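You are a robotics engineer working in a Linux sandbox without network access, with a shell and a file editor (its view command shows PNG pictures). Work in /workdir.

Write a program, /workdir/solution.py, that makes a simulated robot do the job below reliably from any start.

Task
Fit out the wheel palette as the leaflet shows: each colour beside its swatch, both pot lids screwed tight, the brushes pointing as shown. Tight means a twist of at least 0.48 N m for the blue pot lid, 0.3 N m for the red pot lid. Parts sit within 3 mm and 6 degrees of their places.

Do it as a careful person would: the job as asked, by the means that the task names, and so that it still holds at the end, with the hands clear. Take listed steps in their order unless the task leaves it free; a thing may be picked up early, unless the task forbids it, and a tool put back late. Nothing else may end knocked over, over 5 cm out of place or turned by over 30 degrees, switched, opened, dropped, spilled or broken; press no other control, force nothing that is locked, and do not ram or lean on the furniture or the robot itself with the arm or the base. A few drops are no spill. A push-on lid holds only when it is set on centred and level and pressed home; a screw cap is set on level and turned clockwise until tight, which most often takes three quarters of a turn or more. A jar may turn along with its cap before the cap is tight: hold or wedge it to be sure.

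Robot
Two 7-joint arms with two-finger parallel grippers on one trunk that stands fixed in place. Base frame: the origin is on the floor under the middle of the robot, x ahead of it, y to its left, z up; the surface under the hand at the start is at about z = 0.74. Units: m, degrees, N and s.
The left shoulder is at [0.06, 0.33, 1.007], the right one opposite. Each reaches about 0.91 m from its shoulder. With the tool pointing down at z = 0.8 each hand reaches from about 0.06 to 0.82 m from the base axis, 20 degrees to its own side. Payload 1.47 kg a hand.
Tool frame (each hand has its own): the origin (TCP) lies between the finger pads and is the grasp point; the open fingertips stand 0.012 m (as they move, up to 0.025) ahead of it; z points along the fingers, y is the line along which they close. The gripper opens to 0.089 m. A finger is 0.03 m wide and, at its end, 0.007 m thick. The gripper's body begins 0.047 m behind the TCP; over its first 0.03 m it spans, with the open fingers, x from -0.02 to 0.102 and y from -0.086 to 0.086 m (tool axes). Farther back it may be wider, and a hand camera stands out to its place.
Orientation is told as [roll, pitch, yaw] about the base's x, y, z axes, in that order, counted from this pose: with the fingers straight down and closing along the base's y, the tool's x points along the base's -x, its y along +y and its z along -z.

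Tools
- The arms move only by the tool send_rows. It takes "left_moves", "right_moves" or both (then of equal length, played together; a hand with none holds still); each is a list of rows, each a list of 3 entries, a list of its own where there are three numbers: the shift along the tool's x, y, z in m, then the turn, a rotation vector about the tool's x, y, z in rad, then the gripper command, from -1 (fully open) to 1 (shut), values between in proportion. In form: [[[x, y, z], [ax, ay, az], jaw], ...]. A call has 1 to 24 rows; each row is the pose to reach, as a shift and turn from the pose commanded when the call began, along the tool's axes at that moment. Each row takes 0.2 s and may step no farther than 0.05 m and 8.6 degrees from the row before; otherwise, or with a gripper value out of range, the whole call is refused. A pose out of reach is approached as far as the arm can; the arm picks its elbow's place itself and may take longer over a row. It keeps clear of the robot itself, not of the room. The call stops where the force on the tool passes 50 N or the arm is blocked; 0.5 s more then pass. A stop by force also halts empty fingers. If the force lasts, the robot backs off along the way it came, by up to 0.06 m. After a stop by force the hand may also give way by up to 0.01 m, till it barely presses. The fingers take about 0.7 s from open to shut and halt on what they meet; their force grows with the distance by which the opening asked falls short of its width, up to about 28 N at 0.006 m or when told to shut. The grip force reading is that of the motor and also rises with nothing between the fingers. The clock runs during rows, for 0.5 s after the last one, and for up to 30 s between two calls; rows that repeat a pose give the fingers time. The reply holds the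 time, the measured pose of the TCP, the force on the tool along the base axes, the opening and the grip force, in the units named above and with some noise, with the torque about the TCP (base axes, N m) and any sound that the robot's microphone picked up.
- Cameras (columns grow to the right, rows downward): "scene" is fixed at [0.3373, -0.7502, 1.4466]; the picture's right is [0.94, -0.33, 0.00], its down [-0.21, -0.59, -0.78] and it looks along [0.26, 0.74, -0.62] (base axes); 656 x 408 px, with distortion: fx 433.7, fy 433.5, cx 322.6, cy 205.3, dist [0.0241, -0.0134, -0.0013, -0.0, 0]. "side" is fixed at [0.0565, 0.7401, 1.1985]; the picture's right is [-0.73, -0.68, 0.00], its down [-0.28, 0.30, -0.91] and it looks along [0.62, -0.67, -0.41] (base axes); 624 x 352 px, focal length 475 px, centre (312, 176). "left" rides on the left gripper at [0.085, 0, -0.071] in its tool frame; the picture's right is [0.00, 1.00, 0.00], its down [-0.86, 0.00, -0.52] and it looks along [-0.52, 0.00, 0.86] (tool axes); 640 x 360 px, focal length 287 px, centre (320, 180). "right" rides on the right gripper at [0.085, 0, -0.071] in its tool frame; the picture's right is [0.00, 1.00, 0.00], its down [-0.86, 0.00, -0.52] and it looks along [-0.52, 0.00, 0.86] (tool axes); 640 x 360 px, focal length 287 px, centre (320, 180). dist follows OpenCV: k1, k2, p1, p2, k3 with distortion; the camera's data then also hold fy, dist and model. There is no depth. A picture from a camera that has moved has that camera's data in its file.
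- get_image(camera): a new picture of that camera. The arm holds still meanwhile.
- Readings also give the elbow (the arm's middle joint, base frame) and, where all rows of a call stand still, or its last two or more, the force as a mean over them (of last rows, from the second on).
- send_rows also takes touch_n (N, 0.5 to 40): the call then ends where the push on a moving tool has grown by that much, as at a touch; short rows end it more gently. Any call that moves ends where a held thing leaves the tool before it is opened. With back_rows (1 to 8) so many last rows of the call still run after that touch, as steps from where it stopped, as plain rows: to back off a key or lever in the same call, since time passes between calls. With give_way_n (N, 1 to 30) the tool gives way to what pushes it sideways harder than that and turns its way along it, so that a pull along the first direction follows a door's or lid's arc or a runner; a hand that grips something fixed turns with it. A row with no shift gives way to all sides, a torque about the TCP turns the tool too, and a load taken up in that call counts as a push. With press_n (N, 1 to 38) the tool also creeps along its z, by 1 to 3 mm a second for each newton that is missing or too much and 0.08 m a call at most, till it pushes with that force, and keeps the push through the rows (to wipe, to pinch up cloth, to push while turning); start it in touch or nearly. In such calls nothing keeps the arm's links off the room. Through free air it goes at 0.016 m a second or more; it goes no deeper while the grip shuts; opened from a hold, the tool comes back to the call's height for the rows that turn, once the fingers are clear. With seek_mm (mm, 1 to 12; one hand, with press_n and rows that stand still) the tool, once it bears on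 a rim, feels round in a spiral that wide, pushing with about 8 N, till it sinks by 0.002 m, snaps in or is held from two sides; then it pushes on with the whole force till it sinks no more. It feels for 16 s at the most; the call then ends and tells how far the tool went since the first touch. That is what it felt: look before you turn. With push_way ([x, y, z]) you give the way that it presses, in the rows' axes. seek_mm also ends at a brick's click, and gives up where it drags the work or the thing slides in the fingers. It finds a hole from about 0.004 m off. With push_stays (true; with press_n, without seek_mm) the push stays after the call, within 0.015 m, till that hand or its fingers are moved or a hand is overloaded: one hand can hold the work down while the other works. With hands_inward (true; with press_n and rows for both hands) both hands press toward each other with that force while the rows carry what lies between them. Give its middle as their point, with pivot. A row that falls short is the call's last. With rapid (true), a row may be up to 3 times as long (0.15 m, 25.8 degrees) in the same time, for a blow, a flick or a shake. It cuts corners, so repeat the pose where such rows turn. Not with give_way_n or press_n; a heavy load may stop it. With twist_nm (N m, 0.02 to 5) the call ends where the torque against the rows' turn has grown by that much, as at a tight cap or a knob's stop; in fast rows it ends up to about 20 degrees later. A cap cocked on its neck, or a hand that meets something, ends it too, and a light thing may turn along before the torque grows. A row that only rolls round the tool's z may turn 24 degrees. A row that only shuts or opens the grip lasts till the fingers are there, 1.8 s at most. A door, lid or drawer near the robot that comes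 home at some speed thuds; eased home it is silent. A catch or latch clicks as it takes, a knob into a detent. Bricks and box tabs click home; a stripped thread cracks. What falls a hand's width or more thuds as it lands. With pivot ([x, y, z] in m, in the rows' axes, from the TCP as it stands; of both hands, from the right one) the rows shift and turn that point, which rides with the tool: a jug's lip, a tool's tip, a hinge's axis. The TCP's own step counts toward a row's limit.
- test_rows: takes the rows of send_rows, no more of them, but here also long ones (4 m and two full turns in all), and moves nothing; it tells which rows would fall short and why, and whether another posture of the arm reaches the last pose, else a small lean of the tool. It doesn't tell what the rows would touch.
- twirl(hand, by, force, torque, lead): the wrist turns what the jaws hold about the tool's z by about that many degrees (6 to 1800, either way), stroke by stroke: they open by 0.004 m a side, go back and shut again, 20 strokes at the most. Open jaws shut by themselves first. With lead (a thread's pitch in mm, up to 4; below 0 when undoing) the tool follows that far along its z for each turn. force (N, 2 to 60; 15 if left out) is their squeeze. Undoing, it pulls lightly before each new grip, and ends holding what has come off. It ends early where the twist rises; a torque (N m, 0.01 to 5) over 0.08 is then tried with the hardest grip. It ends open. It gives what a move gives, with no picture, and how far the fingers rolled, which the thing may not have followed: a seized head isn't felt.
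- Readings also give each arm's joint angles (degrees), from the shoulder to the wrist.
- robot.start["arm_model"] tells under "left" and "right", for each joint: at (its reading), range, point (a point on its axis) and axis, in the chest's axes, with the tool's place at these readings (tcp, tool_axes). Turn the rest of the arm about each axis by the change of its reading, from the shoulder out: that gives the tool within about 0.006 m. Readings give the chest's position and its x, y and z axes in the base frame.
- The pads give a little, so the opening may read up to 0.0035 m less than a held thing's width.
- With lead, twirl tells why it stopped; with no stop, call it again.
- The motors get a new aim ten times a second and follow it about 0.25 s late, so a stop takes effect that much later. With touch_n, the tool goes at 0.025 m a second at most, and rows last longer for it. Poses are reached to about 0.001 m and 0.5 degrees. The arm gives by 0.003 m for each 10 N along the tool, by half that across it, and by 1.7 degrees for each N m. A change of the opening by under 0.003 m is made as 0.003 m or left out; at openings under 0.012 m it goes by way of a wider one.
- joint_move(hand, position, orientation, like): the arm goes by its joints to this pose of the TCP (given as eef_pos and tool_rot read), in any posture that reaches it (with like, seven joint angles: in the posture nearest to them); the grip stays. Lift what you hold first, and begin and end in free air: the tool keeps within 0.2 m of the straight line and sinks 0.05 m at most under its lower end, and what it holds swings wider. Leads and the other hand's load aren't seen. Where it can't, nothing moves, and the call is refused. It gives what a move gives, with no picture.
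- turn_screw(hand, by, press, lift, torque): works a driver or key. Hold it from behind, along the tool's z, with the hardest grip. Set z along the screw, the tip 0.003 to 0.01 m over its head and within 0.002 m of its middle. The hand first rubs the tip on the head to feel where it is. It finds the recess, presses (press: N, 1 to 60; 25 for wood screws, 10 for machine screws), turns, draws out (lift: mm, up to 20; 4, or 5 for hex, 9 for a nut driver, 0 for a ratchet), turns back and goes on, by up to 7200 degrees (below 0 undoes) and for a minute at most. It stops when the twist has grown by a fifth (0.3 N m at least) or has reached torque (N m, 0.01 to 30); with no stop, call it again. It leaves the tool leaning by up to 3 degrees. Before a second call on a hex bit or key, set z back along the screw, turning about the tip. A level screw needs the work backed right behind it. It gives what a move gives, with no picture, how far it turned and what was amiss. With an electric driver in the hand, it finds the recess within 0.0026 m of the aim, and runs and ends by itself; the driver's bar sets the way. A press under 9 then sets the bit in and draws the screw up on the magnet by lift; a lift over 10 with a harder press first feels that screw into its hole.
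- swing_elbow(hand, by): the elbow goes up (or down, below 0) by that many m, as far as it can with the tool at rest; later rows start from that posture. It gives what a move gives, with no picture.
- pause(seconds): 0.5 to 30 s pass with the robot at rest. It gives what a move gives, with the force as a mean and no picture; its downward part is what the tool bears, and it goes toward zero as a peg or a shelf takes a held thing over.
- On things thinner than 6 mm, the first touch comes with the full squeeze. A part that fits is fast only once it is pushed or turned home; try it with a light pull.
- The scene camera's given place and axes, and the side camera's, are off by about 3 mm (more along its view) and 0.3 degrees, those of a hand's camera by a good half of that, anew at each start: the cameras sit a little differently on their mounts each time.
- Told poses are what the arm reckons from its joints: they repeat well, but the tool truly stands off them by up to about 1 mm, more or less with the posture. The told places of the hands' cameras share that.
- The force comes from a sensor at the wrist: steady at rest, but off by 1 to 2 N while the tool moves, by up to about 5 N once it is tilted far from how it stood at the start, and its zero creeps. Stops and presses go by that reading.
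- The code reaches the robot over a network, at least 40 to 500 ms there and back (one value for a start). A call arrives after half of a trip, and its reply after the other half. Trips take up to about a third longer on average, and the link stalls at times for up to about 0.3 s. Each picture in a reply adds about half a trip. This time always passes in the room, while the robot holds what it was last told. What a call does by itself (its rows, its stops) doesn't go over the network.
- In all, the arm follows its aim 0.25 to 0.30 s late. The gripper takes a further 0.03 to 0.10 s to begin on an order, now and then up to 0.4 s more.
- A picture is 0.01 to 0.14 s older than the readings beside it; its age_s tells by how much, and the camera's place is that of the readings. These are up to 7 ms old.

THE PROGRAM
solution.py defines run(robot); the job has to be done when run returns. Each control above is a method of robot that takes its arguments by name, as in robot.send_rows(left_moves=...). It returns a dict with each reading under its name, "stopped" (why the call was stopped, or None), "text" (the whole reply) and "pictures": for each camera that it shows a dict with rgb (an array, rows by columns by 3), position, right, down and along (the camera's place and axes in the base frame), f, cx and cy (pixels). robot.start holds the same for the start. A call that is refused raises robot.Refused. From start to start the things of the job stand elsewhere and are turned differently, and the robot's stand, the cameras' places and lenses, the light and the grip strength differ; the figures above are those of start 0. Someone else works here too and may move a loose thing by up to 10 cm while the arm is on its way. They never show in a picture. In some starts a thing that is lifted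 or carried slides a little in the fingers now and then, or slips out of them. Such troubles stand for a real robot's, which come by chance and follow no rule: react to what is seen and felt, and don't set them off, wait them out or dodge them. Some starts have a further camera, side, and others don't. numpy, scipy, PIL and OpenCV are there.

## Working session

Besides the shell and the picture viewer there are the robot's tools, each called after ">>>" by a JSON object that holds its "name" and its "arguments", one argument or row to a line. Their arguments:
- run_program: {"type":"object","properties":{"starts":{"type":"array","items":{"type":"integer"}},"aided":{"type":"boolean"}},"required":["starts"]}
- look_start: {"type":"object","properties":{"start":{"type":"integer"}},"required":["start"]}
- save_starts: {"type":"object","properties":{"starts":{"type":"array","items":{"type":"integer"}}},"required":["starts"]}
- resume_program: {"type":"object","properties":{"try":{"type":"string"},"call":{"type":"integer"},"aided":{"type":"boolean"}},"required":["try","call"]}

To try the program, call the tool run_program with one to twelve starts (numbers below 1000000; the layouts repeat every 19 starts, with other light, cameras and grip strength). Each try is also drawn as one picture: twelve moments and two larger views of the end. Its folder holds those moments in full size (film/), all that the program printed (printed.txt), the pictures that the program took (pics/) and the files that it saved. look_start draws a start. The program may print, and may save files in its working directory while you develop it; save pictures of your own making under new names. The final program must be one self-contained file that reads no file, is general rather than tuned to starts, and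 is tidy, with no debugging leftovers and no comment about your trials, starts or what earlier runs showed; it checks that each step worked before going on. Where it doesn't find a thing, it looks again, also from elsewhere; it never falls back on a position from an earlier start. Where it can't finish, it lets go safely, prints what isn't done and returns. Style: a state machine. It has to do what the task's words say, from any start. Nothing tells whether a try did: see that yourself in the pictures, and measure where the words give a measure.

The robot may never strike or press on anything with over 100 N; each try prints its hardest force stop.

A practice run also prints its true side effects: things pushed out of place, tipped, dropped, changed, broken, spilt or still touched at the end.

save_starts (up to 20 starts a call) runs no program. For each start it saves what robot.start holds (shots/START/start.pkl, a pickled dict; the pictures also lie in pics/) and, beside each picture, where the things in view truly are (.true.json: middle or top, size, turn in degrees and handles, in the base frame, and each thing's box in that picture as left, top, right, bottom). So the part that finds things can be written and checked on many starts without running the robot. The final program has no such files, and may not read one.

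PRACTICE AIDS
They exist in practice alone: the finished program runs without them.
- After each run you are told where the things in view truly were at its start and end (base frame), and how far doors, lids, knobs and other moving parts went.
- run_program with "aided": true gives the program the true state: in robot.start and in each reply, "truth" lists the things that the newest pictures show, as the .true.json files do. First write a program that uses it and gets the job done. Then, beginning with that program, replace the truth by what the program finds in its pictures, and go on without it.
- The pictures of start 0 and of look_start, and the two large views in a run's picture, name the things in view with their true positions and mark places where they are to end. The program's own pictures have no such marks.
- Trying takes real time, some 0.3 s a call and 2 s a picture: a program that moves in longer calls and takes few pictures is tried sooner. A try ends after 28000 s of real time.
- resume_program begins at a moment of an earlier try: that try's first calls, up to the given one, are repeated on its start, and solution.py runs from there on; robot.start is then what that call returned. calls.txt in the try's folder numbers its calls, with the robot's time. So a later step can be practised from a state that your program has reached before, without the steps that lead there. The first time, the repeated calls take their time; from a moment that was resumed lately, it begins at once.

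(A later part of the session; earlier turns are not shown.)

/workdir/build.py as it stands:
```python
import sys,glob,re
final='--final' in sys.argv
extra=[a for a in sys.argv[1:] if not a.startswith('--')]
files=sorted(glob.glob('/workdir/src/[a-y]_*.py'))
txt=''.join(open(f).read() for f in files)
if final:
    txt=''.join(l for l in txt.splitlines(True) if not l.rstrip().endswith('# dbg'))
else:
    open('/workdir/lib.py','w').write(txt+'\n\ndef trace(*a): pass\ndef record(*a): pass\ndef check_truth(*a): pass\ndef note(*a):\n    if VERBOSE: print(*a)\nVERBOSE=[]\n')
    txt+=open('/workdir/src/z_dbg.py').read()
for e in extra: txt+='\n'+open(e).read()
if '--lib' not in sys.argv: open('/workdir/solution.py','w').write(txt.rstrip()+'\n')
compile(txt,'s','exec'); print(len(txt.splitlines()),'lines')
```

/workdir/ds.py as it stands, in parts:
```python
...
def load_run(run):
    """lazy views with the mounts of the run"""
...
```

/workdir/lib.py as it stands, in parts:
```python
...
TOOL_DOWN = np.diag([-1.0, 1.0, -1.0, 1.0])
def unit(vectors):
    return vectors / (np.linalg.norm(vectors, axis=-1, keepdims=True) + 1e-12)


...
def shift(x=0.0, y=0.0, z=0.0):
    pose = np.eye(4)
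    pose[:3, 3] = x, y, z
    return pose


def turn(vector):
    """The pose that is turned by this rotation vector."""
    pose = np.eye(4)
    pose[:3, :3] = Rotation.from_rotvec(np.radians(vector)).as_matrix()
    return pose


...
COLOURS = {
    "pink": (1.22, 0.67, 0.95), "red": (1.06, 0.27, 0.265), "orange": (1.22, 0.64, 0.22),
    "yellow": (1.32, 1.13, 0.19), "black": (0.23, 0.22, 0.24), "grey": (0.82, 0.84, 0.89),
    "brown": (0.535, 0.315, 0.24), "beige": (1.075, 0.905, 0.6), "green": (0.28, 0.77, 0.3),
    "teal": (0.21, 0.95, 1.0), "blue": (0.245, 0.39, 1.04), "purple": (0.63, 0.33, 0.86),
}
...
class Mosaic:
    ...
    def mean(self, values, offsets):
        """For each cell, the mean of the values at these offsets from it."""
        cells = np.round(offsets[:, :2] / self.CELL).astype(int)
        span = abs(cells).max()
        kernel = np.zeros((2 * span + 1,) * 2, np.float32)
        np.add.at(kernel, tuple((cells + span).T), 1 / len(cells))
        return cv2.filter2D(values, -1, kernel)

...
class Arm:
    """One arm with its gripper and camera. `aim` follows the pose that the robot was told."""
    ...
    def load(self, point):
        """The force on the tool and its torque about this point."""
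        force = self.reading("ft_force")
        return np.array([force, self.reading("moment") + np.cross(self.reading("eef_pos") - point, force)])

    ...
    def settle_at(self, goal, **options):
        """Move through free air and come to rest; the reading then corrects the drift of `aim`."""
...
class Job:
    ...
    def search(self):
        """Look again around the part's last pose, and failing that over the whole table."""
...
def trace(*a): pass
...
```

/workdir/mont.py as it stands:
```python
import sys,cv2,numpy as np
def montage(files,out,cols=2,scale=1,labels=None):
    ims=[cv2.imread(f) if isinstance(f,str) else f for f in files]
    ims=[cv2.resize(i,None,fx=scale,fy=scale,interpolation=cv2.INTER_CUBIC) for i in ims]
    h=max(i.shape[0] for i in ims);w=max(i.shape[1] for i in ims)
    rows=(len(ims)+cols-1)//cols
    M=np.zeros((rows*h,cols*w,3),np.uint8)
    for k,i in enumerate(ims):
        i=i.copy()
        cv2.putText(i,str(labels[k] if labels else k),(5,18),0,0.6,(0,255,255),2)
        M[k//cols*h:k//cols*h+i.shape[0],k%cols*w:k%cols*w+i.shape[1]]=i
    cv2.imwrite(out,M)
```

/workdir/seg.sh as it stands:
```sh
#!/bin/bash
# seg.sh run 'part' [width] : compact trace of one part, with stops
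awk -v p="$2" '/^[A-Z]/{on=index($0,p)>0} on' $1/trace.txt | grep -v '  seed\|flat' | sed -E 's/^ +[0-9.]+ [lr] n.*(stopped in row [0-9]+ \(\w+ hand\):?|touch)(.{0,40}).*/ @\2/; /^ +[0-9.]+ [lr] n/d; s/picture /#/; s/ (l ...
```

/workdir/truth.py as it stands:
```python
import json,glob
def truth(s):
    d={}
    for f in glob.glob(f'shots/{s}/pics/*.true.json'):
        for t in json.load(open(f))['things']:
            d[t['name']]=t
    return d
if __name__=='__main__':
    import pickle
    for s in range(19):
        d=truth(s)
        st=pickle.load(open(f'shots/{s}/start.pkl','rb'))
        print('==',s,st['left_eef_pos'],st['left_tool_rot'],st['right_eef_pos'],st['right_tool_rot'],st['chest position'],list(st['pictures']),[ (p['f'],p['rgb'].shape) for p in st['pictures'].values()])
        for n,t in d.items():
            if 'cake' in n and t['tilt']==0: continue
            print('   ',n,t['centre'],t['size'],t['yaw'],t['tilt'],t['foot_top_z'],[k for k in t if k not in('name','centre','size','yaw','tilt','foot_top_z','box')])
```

View /workdir/v/m.png

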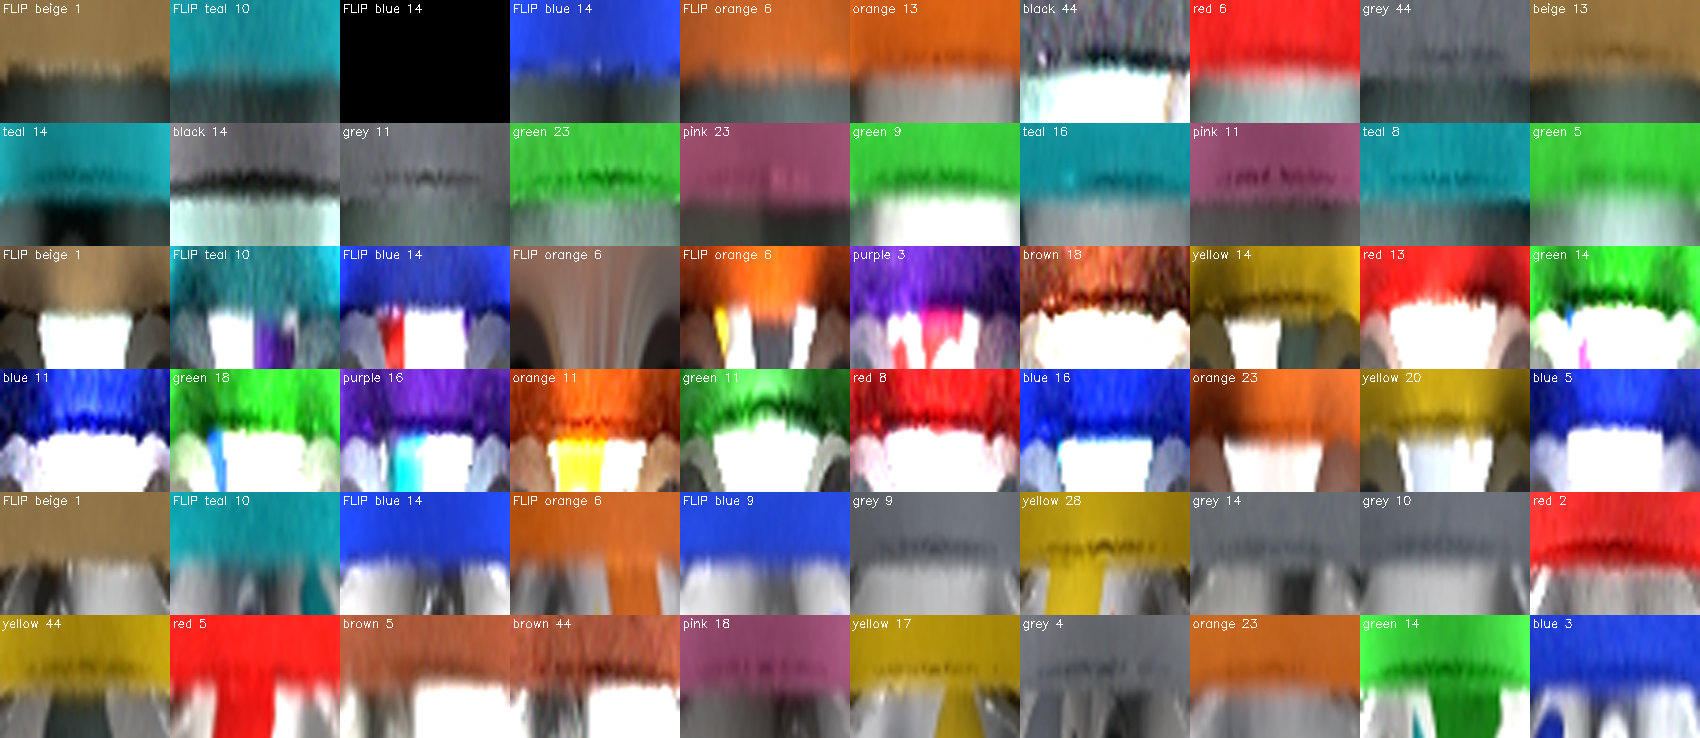

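```bash
cd /workdir && export OMP_NUM_THREADS=1 OPENBLAS_NUM_THREADS=1; cat > t28.py <<'E'
from ds import *
D=[x for x in pickle.load(open('v/face.pkl','rb')) if x['q']>0.45]
R=np.arange(10,18.01,0.2)
def stat(x):
    s=x['strip'][28:45]@unit(np.array(COLOURS[x['name']])**2)
    p=np.log(s+0.02); p=p-np.median(p[:,5:12],axis=1,keepdims=True)
    q=np.array([p[i:i+6].mean(0) for i in (0,3,6,9,11)])
    lo,hi=14,21   # 12.8 .. 14.0
    best=max(min(r[i-7:i-3].mean(),r[i+1:26].max())-r[i] for r in q for i in range(lo,hi))
    return best,q[2]
for st in ('APPROACH','ALIGN','CHECK'):
    d=[x for x in D if x['state']==st]
    up=np.array([stat(x)[0] for x in d if not x['flip']]); fl=[round(stat(x)[0],3) for x in d if x['flip']]
    print(st,np.percentile(up,[1,3,10,25,50,75]).round(3),np.array(fl))
    print('  up',np.round(100*np.median([stat(x)[1] for x in d if not x['flip']],0))[10:28].astype(int))
    print('  fl',np.round(100*np.median([stat(x)[1] for x in d if x['flip']],0))[10:28].astype(int))
G={}
for x in D:
    G.setdefault((x['run'],x['name'],x['flip']),[]).append(stat(x)[0])
print(np.percentile([max(v) for k,v in G.items() if not k[2]],[0,1,3,10,50]),[round(max(v),3) for k,v in G.items() if k[2]])
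E
python t28.py
```

```text
APPROACH [-0.002  0.002  0.029  0.087  0.19   0.318] [ 0.003  0.002  0.    -0.002]
  up [  0   0  -1  -2  -5  -9 -15 -21 -22 -19 -16 -12 -10  -9 -10 -12 -13 -13]
  fl [  0   0   0  -1  -1  -1  -1  -1  -1  -2  -3  -4  -7 -11 -18 -27 -37 -46]
ALIGN [0.083 0.121 0.254 0.341 0.438 0.667] [0.076 0.012 0.159 0.001 0.043]
  up [  0  -1  -2  -7 -16 -27 -36 -41 -36 -24  -9   2  13  30  47  63  73  78]
  fl [ 0 -1 -1 -1 -1  0  0  0  1  1  3  9 12 15 18 21 23 23]
CHECK [0.023 0.041 0.092 0.159 0.221 0.379] [ 0.026  0.004 -0.003  0.01   0.074]
  up [  0   0  -1  -2  -5 -10 -17 -21 -22 -20 -14 -10  -7  -5  -4  -2   0   1]
  fl [  0   0   0   0  -1  -2  -3  -4  -4  -5  -6  -9 -12 -16 -19 -23 -26 -31]
[0.031  0.0546 0.1201 0.2748 0.4552] [np.float64(0.076), np.float64(0.012), np.float64(0.159), np.float64(0.043), np.float64(0.074)]
```

```bash
cd /workdir && export OMP_NUM_THREADS=1 OPENBLAS_NUM_THREADS=1; ./seg.sh runs/016_start4 'mixing cup' 200 | head -9; echo; ./seg.sh runs/016_start4 'blue pot' 200 | head -6;  echo; ./seg.sh runs/016_start4 'red brush' 200 | awk 'NR<7||NR>14'; echo; ./seg.sh runs/016_start4 'black brush' 200 | head -12; python - <<'E'
from ds import *
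from mont import montage
get,ctx,L=load_run('runs/016_start4')
def f(p,n): return [k for k,c in ctx.items() if re.search(p,c)][n]
ks=[f('SEARCH mixing',0),f('SEARCH mixing',3),f('SEARCH red brush',0),f('CHECK red brush',0),f('ALIGN black brush',0),f('INSPECT',0)]
montage([get(k).file for k in ks],'v/m.png',cols=3,scale=1,labels=[f'{k} {ctx[k]}' for k in ks])
E
```

```text
APPROACH| #72| sight .81 . .2 .6| TRUTH .3 -.1 .1 t 0 0| plan right 1 .6 5 5
DROP 5 16
SEARCH| #73| #74| found .7713 -.333 .8014 55 .63 0
APPROACH| #75| sight .46 .4 -.6 1.0| TRUTH 100.9 79.8 -24.9 t 0 62
SEARCH| #76| #77| pal .78 .5 -.1 .08| found .6417 -.1579 .7781 0 .43 0
APPROACH| #78| sight .1 -.3 .2 1.4
SEARCH| #79| #80| pal .86 -.7 .1 -.09| found .7364 -.137 .7762 55 .49 0
APPROACH| #81| sight .27 2. .1 1.3
SEARCH| #82| #83| pal .86 -. .2 .06| found .5847 -.1822 .7899 54 .5 0

APPROACH| #107| sight .46 1.5 -.4 .6| TRUTH -1.6 -1.7 .6 t 0 0 yaw 89.7 89.0| plan right 1 .0 0 0
GRASP| @ the force on the tool changed by as muc
SEARCH| #108| #109| found .7553 -.4058 .7706 0 .55 0| found mixing cup .7067 -.4139 .7616 7 .79 0
APPROACH| #110| sight .74 -.1 -. .4| TRUTH -8. 6.2 13.5 t 91 0 yaw 29.4 85.0
APPROACH| #111| sight .22 .7 -.2 .8
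SEARCH| #112| #113| found None| #114| #115| #116| #117| #118| #119| #120| #121| #122| #123| #124| #125| #126| #127| pal .85 -.2 .1 -.02| found .7558 -.3984 .7774 92 .47 0

APPROACH| #191| sight .7 -.2 -.3 .9| plan right 1 .3 0 0
DROP 7 14
SEARCH| #192| #193| found .5963 -.3788 .7661 2 .44 0| found blue cake None
APPROACH| #194| sight .19 .2 -.4 2.6
SEARCH| #195| #196| found .598 -.3791 .7576 4 .46 0
SEARCH| #197| #198| found .5991 -.3784 .7586 3 .48 0
APPROACH| #233| sight .42 .3 .2 .7| plan right 1 5.1 15 0
ALIGN| #234| held .43 .4 .8 . | pal .8 .6 .4 .07
SEAT| @ the force on the tool changed by as muc| gap 1.6 . .
CHECK| #235| pal .78 -.2 .3 -.03| sight .55 1. .1 1.2
APPROACH| #254| sight .24 -.8 .2 1.2
SEARCH| #255| #256| found .6294 -.326 .7782 0 .68 0| found blue pot .747 -.3946 .7835 91 .46 0| found black brush None
APPROACH| #257| sight .72 -. .4 .9| plan right 1 .5 0 0
ALIGN| #258| held .67 . .5 -. | pal .79 .5 .5 .02
SEAT| @ the force on the tool changed by as muc| gap -.2 . .
CHECK| #259| pal .79 -.2 .2 -.02| sight .7 -.1 .4 1.1

APPROACH| #205| sight .64 -.1 -.1 .5| plan right 1 .3 0 0
ALIGN| #206| held .68 -.5 .3 . | pal .71 .1 -.5 -.05
SEAT| @ the force on the tool changed by as muc| gap 16.7 . .
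ALIGN| #207| held .69 -.3 .2 . | pal .69 .1 -. -.02
SEAT| @ the force on the tool changed by as muc| gap 16.8 . .
SET_ASIDE| @ the force on the tool changed by as muc
APPROACH| #208| sight .53 .3 -. 1.2
SEARCH| #209| #210| found None| #211| #212| #213| #214| #215| #216| #217| #218| #219| #220| #221| #222| #223| #224| pal .83 -.6 .1 .09| found blue pot .756 -.3981 .7772 92 .43 0| found .481 -.3652 .75
SEARCH| #225| #226| pal .83 .2 -.6 -.08| found red brush .5934 -.3732 .7706 0 .61 0| found .4757 -.3665 .747 2 .74 0
SEARCH| #236| #237| found None| #238| #239| #240| #241| #242| #243| #244| #245| #246| #247| #248| #249| #250| #251| pal .83 -.5 -.1 .04| found .4832 -.3655 .7508 1 .45 0
SEARCH| #252| #253| pal .83 .1 -.4 -.05| found red brush .6353 -.3283 .7747 1 .68 0| found .4724 -.3577 .7639 4 .65 0
SEARCH| #260| #261| #262| #263| #264| #265| #266| #267| #268| #269| #270| #271| #272| #273| pal .82 -.2 -.3 .03| found blue pot .7481 -.4012 .7835 95 .43 0| found None
```

View /workdir/v/m.png

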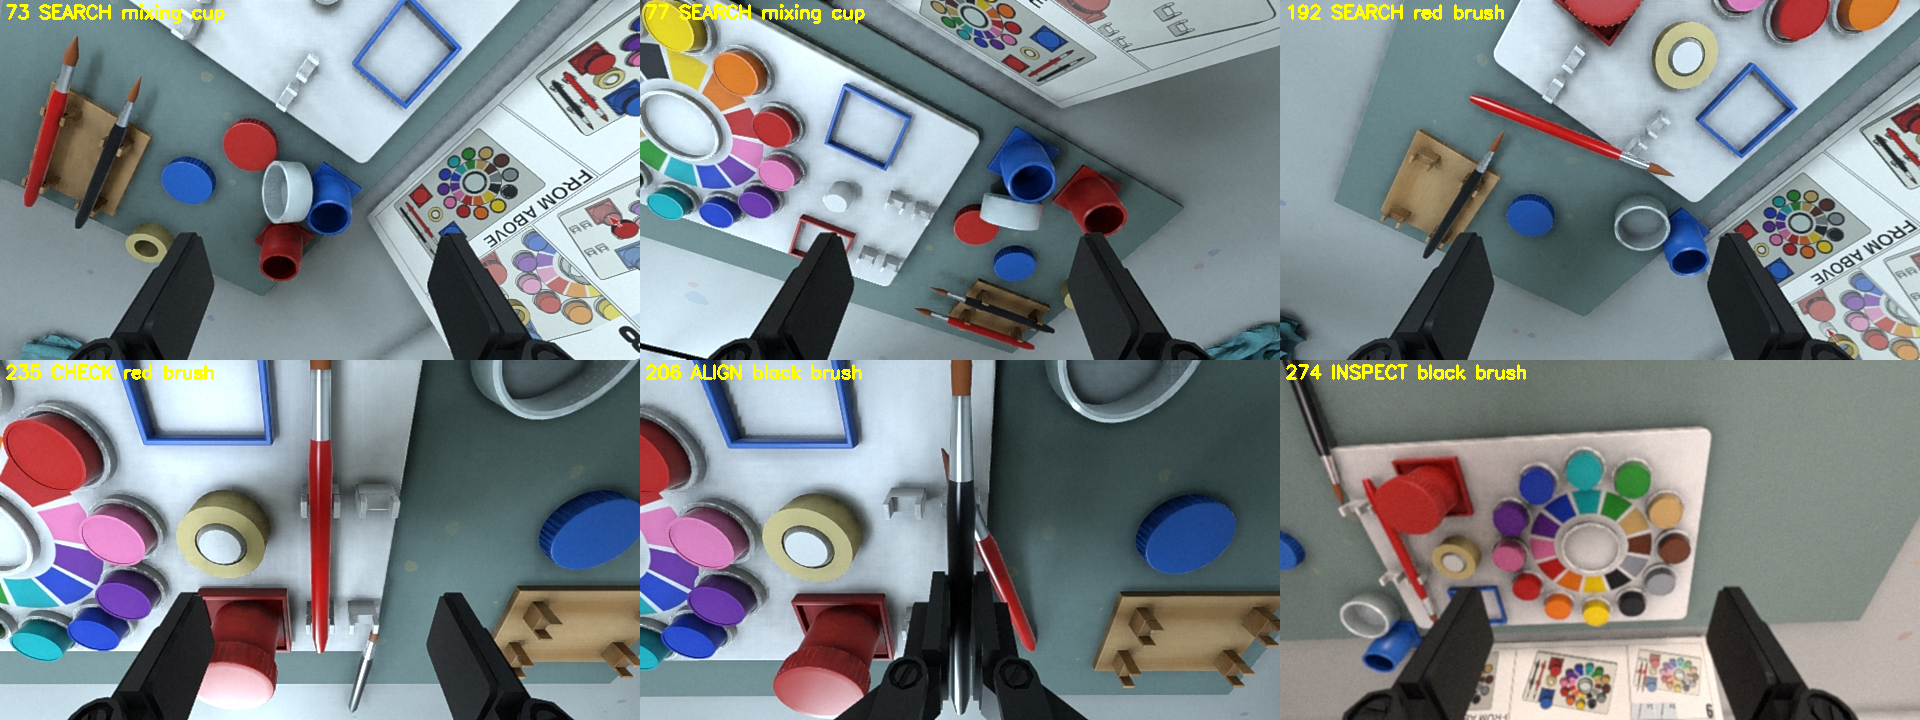

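```bash
cd /workdir && export OMP_NUM_THREADS=1 OPENBLAS_NUM_THREADS=1; ./seg.sh runs/016_start6 'mixing cup' 200 | uniq | head -9; awk '/^[A-Z]/{on=index($0,"mixing cup")>0} on' runs/016_start6/trace.txt | grep -A3 -m3 '^CARRY' | tail -5| sed -E 's/ M\[[^]]*\]//' | cut -c1-300;  echo; ./seg.sh runs/016_start6 'red pot' 200 | head -4; echo;  ./seg.sh runs/016_start10 'black brush' 260 | sed 's/| @ the force on the tool changed by as muc//g' | tail -14; python - <<'E'
from ds import *
from mont import montage
fs=[];lb=[]
for run,L_ in (('runs/016_start10',[('SEARCH black brush',0),('ALIGN black brush',0),('ALIGN black brush',2)]),('runs/016_start6',[('SEARCH red brush',0),('ALIGN red brush',0),('ALIGN red brush',3)])):
  get,ctx,L=load_run(run)
  for p,n in L_:
    k=[k for k,c in ctx.items() if re.search(p,c)][n]; fs.append(get(k).file); lb.append(f'{run[14:]} {k} {ctx[k]}')
montage(fs,'v/m.png',cols=3,scale=1,labels=lb)
E
```

```text
APPROACH| #66| sight .72 .2 .1 .4| TRUTH -.1 -.4 .1 t 0 0| plan right 1 .3 5 5
DROP 0 10
SEARCH| #67| #68| found .7302 -.3522 .7591 0 .8 0
APPROACH| #69| sight .7 -.1 .5 .4| TRUTH .1 .1 .1 t 0 0| plan right 1 .3 5 5
SET_ASIDE
ALIGN| #70| held .33 -2.5 .2 -. -. -. .67 .3 .4 -4.3 -.4 . | TRUTH .1 -.1 -.3 t 0 1
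SEAT| @ the force on the tool changed by as muc| gap -.1 . .
APPROACH| #71| sight .8 .4 .9 .6| TRUTH -.7 .9 .1 t 0 0| plan left 1 .0 0 0
ALIGN| #72| held .56 -. .3 . . . .57 -.4 .3 .4 .4 . | TRUTH -.7 .3 -.2 t 0 0| pal .79 -.1 -.1 .04
--
CARRY mixing cup
    634.5 r n8 [0.634, 0.0252, 0.8362] [0.1, -4.8, -24.9] miss [ 117.6 -203.3    2.2] 44.9 F[-0.1, -0.7, -0.6] w0.054 28.0 st0.592 j6 92.3/60 j7 -93.1/-120 j5 -85.8   
    635.5 r n8 [0.6329, 0.027, 0.836] [0.1, -4.8, -24.4] miss [ 116.5 -201.5    2. ] 44.4 F[-0.1, -0.9, -0.4] w0.054 27.7 st0.592 j6 92.3/59 j7 -93.4/-120 j5 -85.8   
    636.4 r n8 [0.6305, 0.0285, 0.8364] [0.6, -4.6, -23.9] miss [ 114.1 -200.     2.4] 43.9 F[-0.2, -0.6, -0.4] w0.054 27.7 st0.589 j6 91.8/59 j7 -93.4/-121 j5 -85.6   

APPROACH| #80| sight .8 .2 .7 .3| plan right 1 .1 0 0
CARRY| @ the held thing left the tool; the comma
SEARCH| #81| #82| found .7315 -.281 .7706 0 .64 0
APPROACH| #83| sight .77 -.3 -. .6| plan right 1 .1 0 0

SEARCH| #99| #100| found .59 -.3842 .769 5 .5 0
APPROACH| #101| sight .55 -.4 .1 1.1| plan right 1 .4 6 0
ALIGN| #102| held .51 .7 .7 -. | pal .57 .1 .9 .04
SEAT| gap 6.0 . .| rim -1.7 -.1 3.4 6. 2. 3.| gap 7.9 -.6 .4| rim .3 .6 .2 -15. -22. 89.| gap 6.0 -.4 -.3| rim -.3 -.7 2.5 24. -12.
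SET_ASIDE
APPROACH| #103| sight .6 .3 .7 .4| plan right 1 3.2 1 0
GRASP
ALIGN| #104| held .62 .2 .6 . | pal .62 -.1 .5 .03
SEAT| gap 4.0 . .| rim .5 -.1 .8 -7. 54. 11.| gap 6.8 .3 .6| rim .1 -.1 1.9 -74. 6. 4.| gap 6.2 -.3 .4| rim -.4 .1 2.5 -47. 1. -7.|
ALIGN| #105| held .65 -.3 -.2 . | pal .62 . .1 .01
SEAT| gap 4.4 . .| rim -.2 -.8 1.7 20. 5. 5.| gap 4.7 -.7 -.2| rim -1.1 -1.4 1.3 28. -13. 10.| gap .9 -. -.5
CHECK| #106| pal .64 .2 .2 .01| sight .66 .1 -1.5 .8
INSPECT| #107| #108| #109| pal .85 -.1 -1.4 -.16| sight .68 -.1 2. .8
FINISH|Traceback (most recent call last):
  File "<stdin>", line 7, in <module>
IndexError: list index out of range
```

View /workdir/v/m.png

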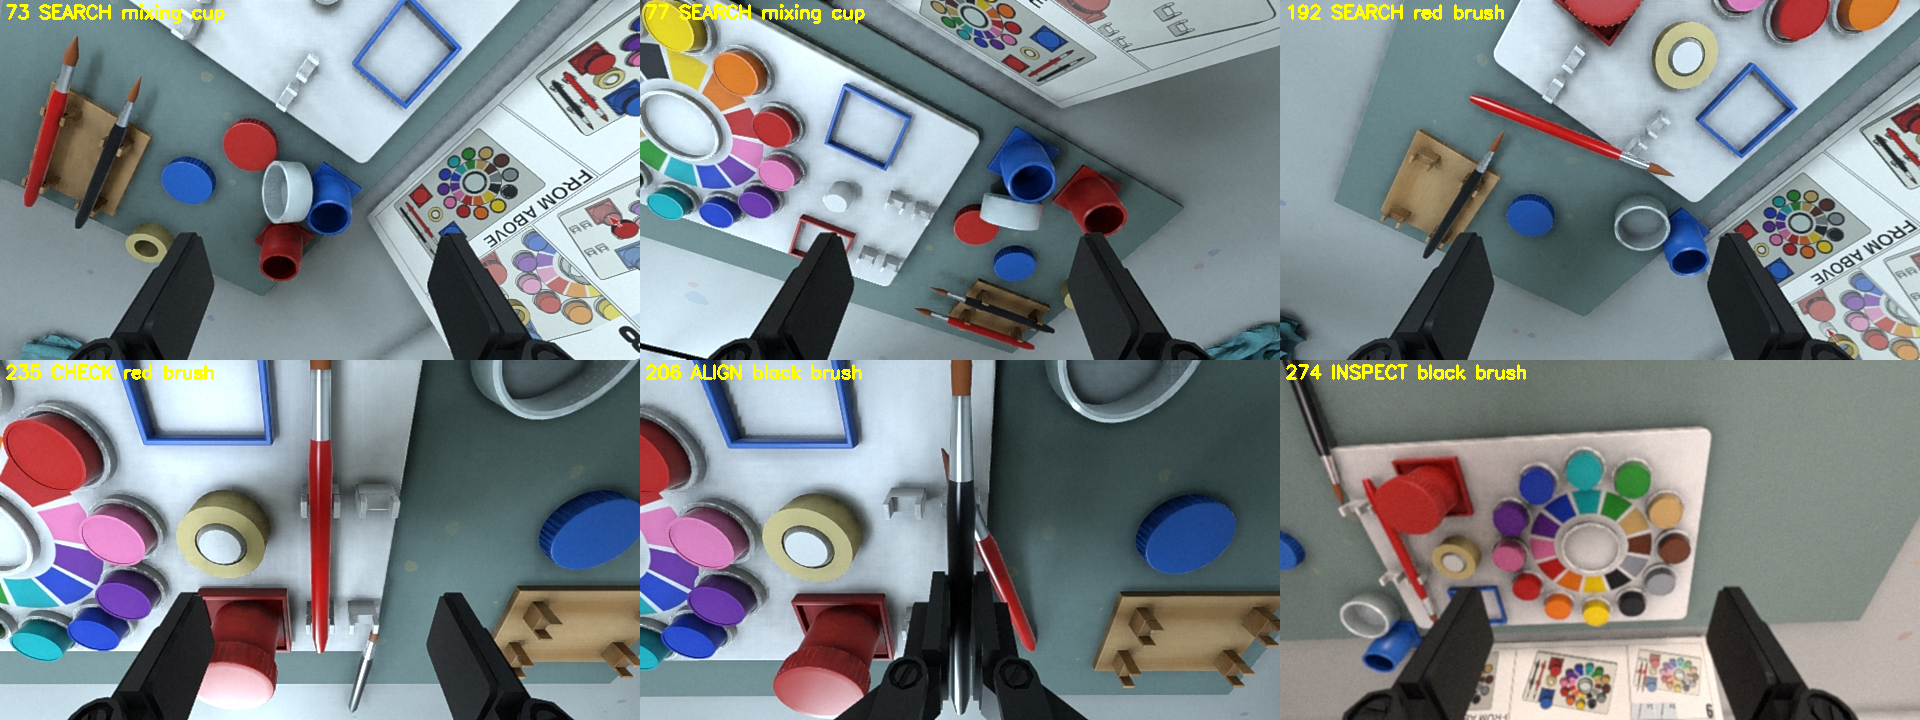

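```bash
cd /workdir && export OMP_NUM_THREADS=1 OPENBLAS_NUM_THREADS=1; n=$(grep -n '634.5 r n8' runs/016_start6/trace.txt | cut -d: -f1); head -$n runs/016_start6/trace.txt | grep ' r n' | tail -22 | sed -E 's/ F\[.*\] w[0-9.]+ [0-9.]+//' | cut -c1-150; ls runs/016_start6; sed -n 330,333p runs/016_start6/calls.txt | cut -c1-300; python - <<'E'
import pickle
s=pickle.load(open('shots/0/start.pkl','rb')); print(s['arm_model']['right']['range'], s['arm_model']['left']['range'])
import re,glob,numpy as np
for r in sorted(glob.glob('runs/01[356]_*')):
    out=[]
    for side in 'lr':
        j=np.array([float(x) for x in re.findall(rf' {side} n\d.* j5 (\S+)',open(r+'/trace.txt').read())]); out.append(f"{j.min():.0f}..{j.max():.0f}")
    big=len([1 for l in open(r+'/trace.txt') for m in [re.search(r'miss \[(.*?)\]',l)] if m and 'stopped' not in l and 'touch' not in l and np.linalg.norm([float(x) for x in m.group(1).split()])>6])
    print(r[5:].replace('_start',':'),*out,big,end=' | ')
E
```

```text
    219.5 r n4 [0.5148, 0.2529, 0.831] [0.4, 38.5, -91.9] miss [-0.1  0.  -0.1] 0.5 st0.553 j6 55.8/30 j7 -89.9/-92 j5 93.2   
    230.1 r n20 [0.3011, -0.6002, 1.001] [0.0, 0.2, -93.1] miss [ 1.1 -0.2  1. ] 0.3 st0.375 j6 70.7/69 j7 -146.9/-135 j5 13.0   
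    231.3 r n2 [0.3013, -0.6001, 1.0004] [0.0, -0.1, -93.2] miss [ 1.3 -0.1  0.4] 0.2 st0.373 j6 70.3/69 j7 -146.8/-135 j5 13.0   
    598.4 r n14 [0.7292, -0.3509, 0.8276] [0.0, -4.9, -74.9] miss [ 0.4  1.4 -0.5] 0.1 st0.591 j6 67.9/60 j7 -86.7/-102 j5 -40.1   
    600.3 r n3 [0.7291, -0.3517, 0.8246] [0.0, -4.9, -74.9] miss [0.3 0.6 0.4] 0.1 st0.591 j6 67.6/60 j7 -86.6/-103 j5 -40.3   
    602.9 r n3 [0.729, -0.3518, 0.7788] [0.0, -4.9, -74.9] miss [ 0.2  0.5 -0.3] 0.1 st0.588 j6 63.5/55 j7 -84.9/-102 j5 -43.2 {'touch_n': 5.0}  
    604.6 r n1 [0.7286, -0.3518, 0.7793] [0.0, -4.9, -74.9] miss [-0.2  0.5  0.2] 0.1 st0.587 j6 63.6/55 j7 -84.9/-102 j5 -43.1   
    605.9 r n2 [0.7291, -0.3517, 0.8348] [0.0, -4.9, -74.9] miss [0.3 0.6 0.5] 0.1 st0.592 j6 68.7/61 j7 -86.9/-103 j5 -39.9   
    606.9 r n1 [0.7288, -0.3523, 0.8367] [0.0, -4.9, -74.9] miss [-0.  -0.   0.1] 0.1 st0.592 j6 68.9/61 j7 -87.0/-103 j5 -39.9   
    609.8 r n1 [0.6975, -0.2266, 0.837] [0.0, -4.8, -58.4] miss [-0.5  0.3  0.8] 0.2 st0.567 j6 66.2/57 j7 -89.0/-108 j5 -42.6   
    611.1 r n1 [0.6975, -0.2266, 0.837] [0.0, -4.8, -58.4] miss [-0.5  0.3  0.8] 0.2 st0.567 j6 66.2/57 j7 -89.0/-108 j5 -42.6   
    612.2 r n1 [0.6977, -0.2265, 0.862] [0.0, -4.8, -58.5] miss [-0.3  0.4 -0.1] 0.2 st0.571 j6 69.1/60 j7 -89.8/-108 j5 -41.8   
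    614.0 r n5 [0.7042, -0.2326, 0.9205] [0.2, 0.3, -41.1] miss [0.  0.  0.4] 0.5 st0.598 j6 79.4/72 j7 -112.5/-131 j5 -37.8   
    618.2 r n15 [0.6913, -0.2326, 0.9199] [-0.3, 0.2, -141.1] miss [-0.  -0.2 -0.2] 0.4 st0.585 j6 74.6/70 j7 -14.7/-30 j5 -29.7   
    621.8 r n11 [0.7304, -0.3525, 0.8245] [-0.2, -5.0, -74.9] miss [ 0.3 -0.5  0.3] 0.2 st0.593 j6 70.8/60 j7 -84.3/-102 j5 -47.1   
    623.7 r n3 [0.7301, -0.3513, 0.8244] [-0.1, -5.0, -75.0] miss [0.1 0.5 0.2] 0.1 st0.592 j6 70.8/60 j7 -84.1/-102 j5 -47.1   
    626.3 r n3 [0.7296, -0.3513, 0.7785] [-0.2, -5.0, -75.0] miss [-0.4  0.5 -0.6] 0.2 st0.589 j6 66.8/55 j7 -82.5/-102 j5 -49.9 {'touch_n': 5.0}  
    628.3 r n1 [0.7295, -0.3519, 0.779] [-0.1, -5.0, -75.0] miss [-0.5 -0.1 -0.1] 0.1 st0.589 j6 66.7/55 j7 -82.5/-102 j5 -49.9   
    629.4 r n2 [0.7292, -0.3518, 0.8335] [-0.2, -4.9, -75.0] miss [-0.8 -0.  -0.5] 0.2 st0.593 j6 71.4/61 j7 -84.6/-103 j5 -46.1   
    630.4 r n1 [0.7298, -0.3519, 0.8358] [-0.1, -5.0, -75.0] miss [-0.2 -0.1 -0.5] 0.1 st0.593 j6 71.7/61 j7 -84.7/-102 j5 -46.1   
    633.4 r n10 [0.6348, 0.0237, 0.8365] [0.1, -4.9, -25.4] miss [  9.5 -42.6   0.2] 5.1 st0.592 j6 92.4/60 j7 -92.7/-119 j5 -85.9   
    634.5 r n8 [0.634, 0.0252, 0.8362] [0.1, -4.8, -24.9] miss [ 117.6 -203.3    2.2] 44.9 st0.592 j6 92.3/60 j7 -93.1/-120 j5 -85.8   
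calls.txt
film
film.png
pics
printed.txt
solution.py
trace.txt
views.pkl
330 605.9 s send_rows
331 606.9 s send_rows
332 608.2 s send_rows
333 609.8 s send_rows
[[-175.0, 175.0], [-116.0, 118.0], [-175.0, 175.0], [-3.0, 181.0], [-175.0, 175.0], [-95.0, 178.0], [-175.0, 175.0]] [[-175.0, 175.0], [-116.0, 118.0], [-175.0, 175.0], [-3.0, 181.0], [-175.0, 175.0], [-95.0, 178.0], [-175.0, 175.0]]
013:11 -40..56 -30..34 0 | 013:16 -45..46 -36..52 0 | 013:3 -48..11 -57..76 0 | 013:8 -43..46 -51..95 0 | 015:12 -47..52 -36..87 0 | 015:13 -45..8 -74..38 0 | 015:17 -40..17 -61..24 0 | 015:18 -41..20 -48..69 0 | 015:2 -69..7 -22..79 0 | 015:20 -74..19 -44..78 0 | 015:23 -46..30 -34..80 0 | 015:28 -42..67 -34..72 0 | 015:44 -55..57 -40..36 0 | 015:5 -45..30 -37..53 0 | 016:1 -49..66 -77..90 19 | 016:10 -39..16 -51..74 0 | 016:14 -32..8 -71..10 0 | 016:4 -40..87 -70..59 0 | 016:6 -83..54 -97..106 28 | 016:9 -83..14 -32..73 0 | 
```

```bash
cd /workdir && grep -n '63[0-4]\.[0-9] s' runs/016_start6/calls.txt; cat > x_elbow.py <<'E'
def run(robot):
    arm = Arm(robot, 'right'); arm.opening = 0.0
    def show(tag):
        r = arm.reply
        print(tag, r['time_s'], r['right_eef_pos'], r['right_tool_rot'], r['right_joint angles'], r['right_elbow'], r['stopped'], '|', r['text'][-260:].replace('\n', ' ') if tag[0] == '!' else '')
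    show('!start')
    for by in (0.3, 0.3):
        try:
            arm.reply = robot.swing_elbow(hand='right', by=by)
        except robot.Refused as e:
            print('refused', e)
        show('!swing')
    goal = shift(0.6253, 0.0663, 0.8363) @ turn((0, 0, -20)) @ TOOL_DOWN
    print(arm.settle_at(goal)); show('moved')
    arm.reply = robot.swing_elbow(hand='right', by=0.3); show('swing')
    print(arm.settle_at(shift(0.73, -0.35, 0.8363) @ turn((0, 0, -70)) @ TOOL_DOWN)); show('moved')
    arm.reply = robot.swing_elbow(hand='right', by=0.3); show('swing')
    print(arm.settle_at(shift(0.45, -0.1, 0.8363) @ turn((0, 0, -120)) @ TOOL_DOWN)); show('moved')
    arm.reply = robot.swing_elbow(hand='right', by=0.3); show('swing')
    print(arm.settle_at(shift(0.55, 0.2, 0.8363) @ turn((0, 0, -60)) @ TOOL_DOWN)); show('moved')
    arm.reply = robot.swing_elbow(hand='right', by=0.3); show('swing')
E
python build.py x_elbow.py
```

```text
346:346 630.4 s send_rows
347:347 633.4 s send_rows
348:348 634.5 s send_rows
891:891 1632.4 s send_rows
892:892 1633.7 s send_rows
1712 lines
```

>>> {"name": "resume_program", "arguments": {
  "try": "016_start6",
  "call": 347
}}

```text
start 6: the program ran to its end; ended at 654 s after 14 calls; force stops 0; side effects: palette dish is still touched; picture: runs/017_start6/film.png
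truly, at the start (base frame, m): wheel palette middle [0.626, 0.008, 0.765], turned -90.0 degrees; green colour cake middle [0.448, 0.258, 0.756], turned -5.0 degrees; pink colour cake middle [0.512, 0.347, 0.756], turned -120.0 degrees; black colour cake middle [0.454, 0.165, 0.756], turned -167.0 degrees; yellow colour cake middle [0.752, 0.39, 0.756], turned -20.0 degrees; blue colour cake middle [0.59, 0.282, 0.756], turned 8.0 degrees; brown colour cake middle [0.567, 0.231, 0.756], turned 90.0 degrees; red colour cake middle [0.695, 0.302, 0.756], turned 92.0 degrees; grey colour cake middle [0.636, 0.308, 0.756], turned 89.0 degrees; teal colour cake middle [0.665, 0.245, 0.756], turned 132.0 degrees; orange colour cake middle [0.697, 0.39, 0.756], turned -103.0 degrees; beige colour cake middle [0.592, 0.357, 0.756], turned 179.0 degrees; purple colour cake middle [0.726, 0.245, 0.756], turned 91.0 degrees; mixing cup middle [0.729, -0.352, 0.759], turned 90.0 degrees; masking tape roll middle [0.43, -0.161, 0.754], turned -30.0 degrees; blue water pot middle [0.73, -0.205, 0.77], turned -90.0 degrees
truly, at the end (base frame, m): wheel palette middle [0.626, 0.008, 0.765], turned -90.0 degrees; green colour cake middle [0.554, 0.107, 0.77], turned -21.0 degrees; pink colour cake middle [0.626, -0.017, 0.77], turned -156.0 degrees; black colour cake middle [0.698, 0.107, 0.77], turned 99.0 degrees; yellow colour cake middle [0.709, 0.065, 0.77], turned -135.0 degrees; blue colour cake middle [0.554, 0.025, 0.77], turned 33.0 degrees; brown colour cake middle [0.627, 0.149, 0.77], turned 95.0 degrees; red colour cake middle [0.667, -0.006, 0.77], turned 65.0 degrees; grey colour cake middle [0.668, 0.137, 0.77], turned 109.0 degrees; teal colour cake middle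 [0.543, 0.066, 0.77], turned 137.0 degrees; orange colour cake middle [0.697, 0.025, 0.77], turned 21.0 degrees; beige colour cake middle [0.585, 0.138, 0.77], turned 144.0 degrees; purple colour cake middle [0.584, -0.006, 0.77], turned 35.0 degrees; mixing cup middle [0.514, 0.094, 0.812], turned 81.0 degrees; masking tape roll middle [0.37, -0.123, 0.749], turned 4.0 degrees; blue water pot middle [0.73, -0.205, 0.77], turned -90.0 degrees
!start 633.4 [0.635, 0.0237, 0.8368] [0.1, -4.9, -25.4] [175.4, -80.7, -91.0, 66.6, -85.9, 92.4, -92.7] [0.3532, -0.3008, 1.0539] None | ow 10 (row 10: joint 1 at its end (1 is at the shoulder); short by 0.044 m and 5.0 degrees) right joints allow a turn about the tool's z of: [260.0, -80.0] chest position: [-0.0002, 0.0001, 1.007] chest axes: [[1.0, 0.0, 0.0], [0.0, 1.0, 0.0], [0.0, 0.0, 1.0]]
!swing 634.4 [0.6351, 0.0234, 0.8366] [0.1, -4.8, -25.4] [175.4, -80.6, -91.1, 66.6, -85.8, 92.4, -92.8] [0.3532, -0.3008, 1.0539] None | es: [175.4, -80.6, -91.1, 66.6, -85.8, 92.4, -92.8] right_elbow: [0.3532, -0.3008, 1.0539] right hand out of reach, approached as far as the arm can: row 1 chest position: [-0.0002, 0.0001, 1.007] chest axes: [[1.0, 0.0, 0.0], [0.0, 1.0, 0.0], [0.0, 0.0, 1.0]]
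!swing 635.5 [0.6351, 0.0234, 0.8366] [0.1, -4.8, -25.4] [175.4, -80.6, -91.1, 66.6, -85.8, 92.4, -92.8] [0.3532, -0.3008, 1.0539] None | es: [175.4, -80.6, -91.1, 66.6, -85.8, 92.4, -92.8] right_elbow: [0.3532, -0.3008, 1.0539] right hand out of reach, approached as far as the arm can: row 1 chest position: [-0.0002, 0.0001, 1.007] chest axes: [[1.0, 0.0, 0.0], [0.0, 1.0, 0.0], [0.0, 0.0, 1.0]]
False
moved 638.3 [0.6349, 0.0244, 0.8364] [0.6, -4.6, -25.4] [175.1, -80.8, -91.0, 66.8, -85.7, 92.0, -92.7] [0.3531, -0.302, 1.0529] None | 
swing 639.4 [0.6349, 0.0244, 0.8364] [0.6, -4.6, -25.4] [175.1, -80.8, -91.0, 66.8, -85.7, 92.0, -92.7] [0.3531, -0.302, 1.0529] None | 
True
moved 642.3 [0.7297, -0.3507, 0.8363] [-0.4, 0.1, -70.2] [142.8, -80.4, -91.8, 62.8, -80.5, 93.2, -84.0] [0.3219, -0.463, 1.054] None | 
swing 644.4 [0.7302, -0.3496, 0.8365] [-0.3, 0.1, -70.1] [167.9, -49.5, -163.0, 67.2, -14.1, 65.5, -104.7] [0.3132, -0.368, 1.1591] None | 
True
moved 647.4 [0.4502, -0.1, 0.8364] [0.0, -0.1, -119.9] [153.7, -15.1, -122.4, 130.1, -18.8, 43.3, -15.8] [0.172, -0.3359, 1.2829] None | 
swing 648.7 [0.4503, -0.1003, 0.8365] [0.0, -0.1, -119.9] [171.5, -10.4, -140.6, 130.6, -10.0, 41.9, -22.2] [0.157, -0.3109, 1.2879] None | 
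False
moved 652.7 [0.514, 0.0915, 0.8363] [0.1, 0.1, -80.0] [175.3, -77.7, -91.9, 82.6, -77.6, 89.7, -22.4] [0.3499, -0.3009, 1.0678] None | 
swing 653.8 [0.514, 0.0915, 0.8363] [0.1, 0.1, -80.0] [175.3, -77.7, -91.9, 82.6, -77.6, 89.7, -22.4] [0.3499, -0.3009, 1.0678] None |
```

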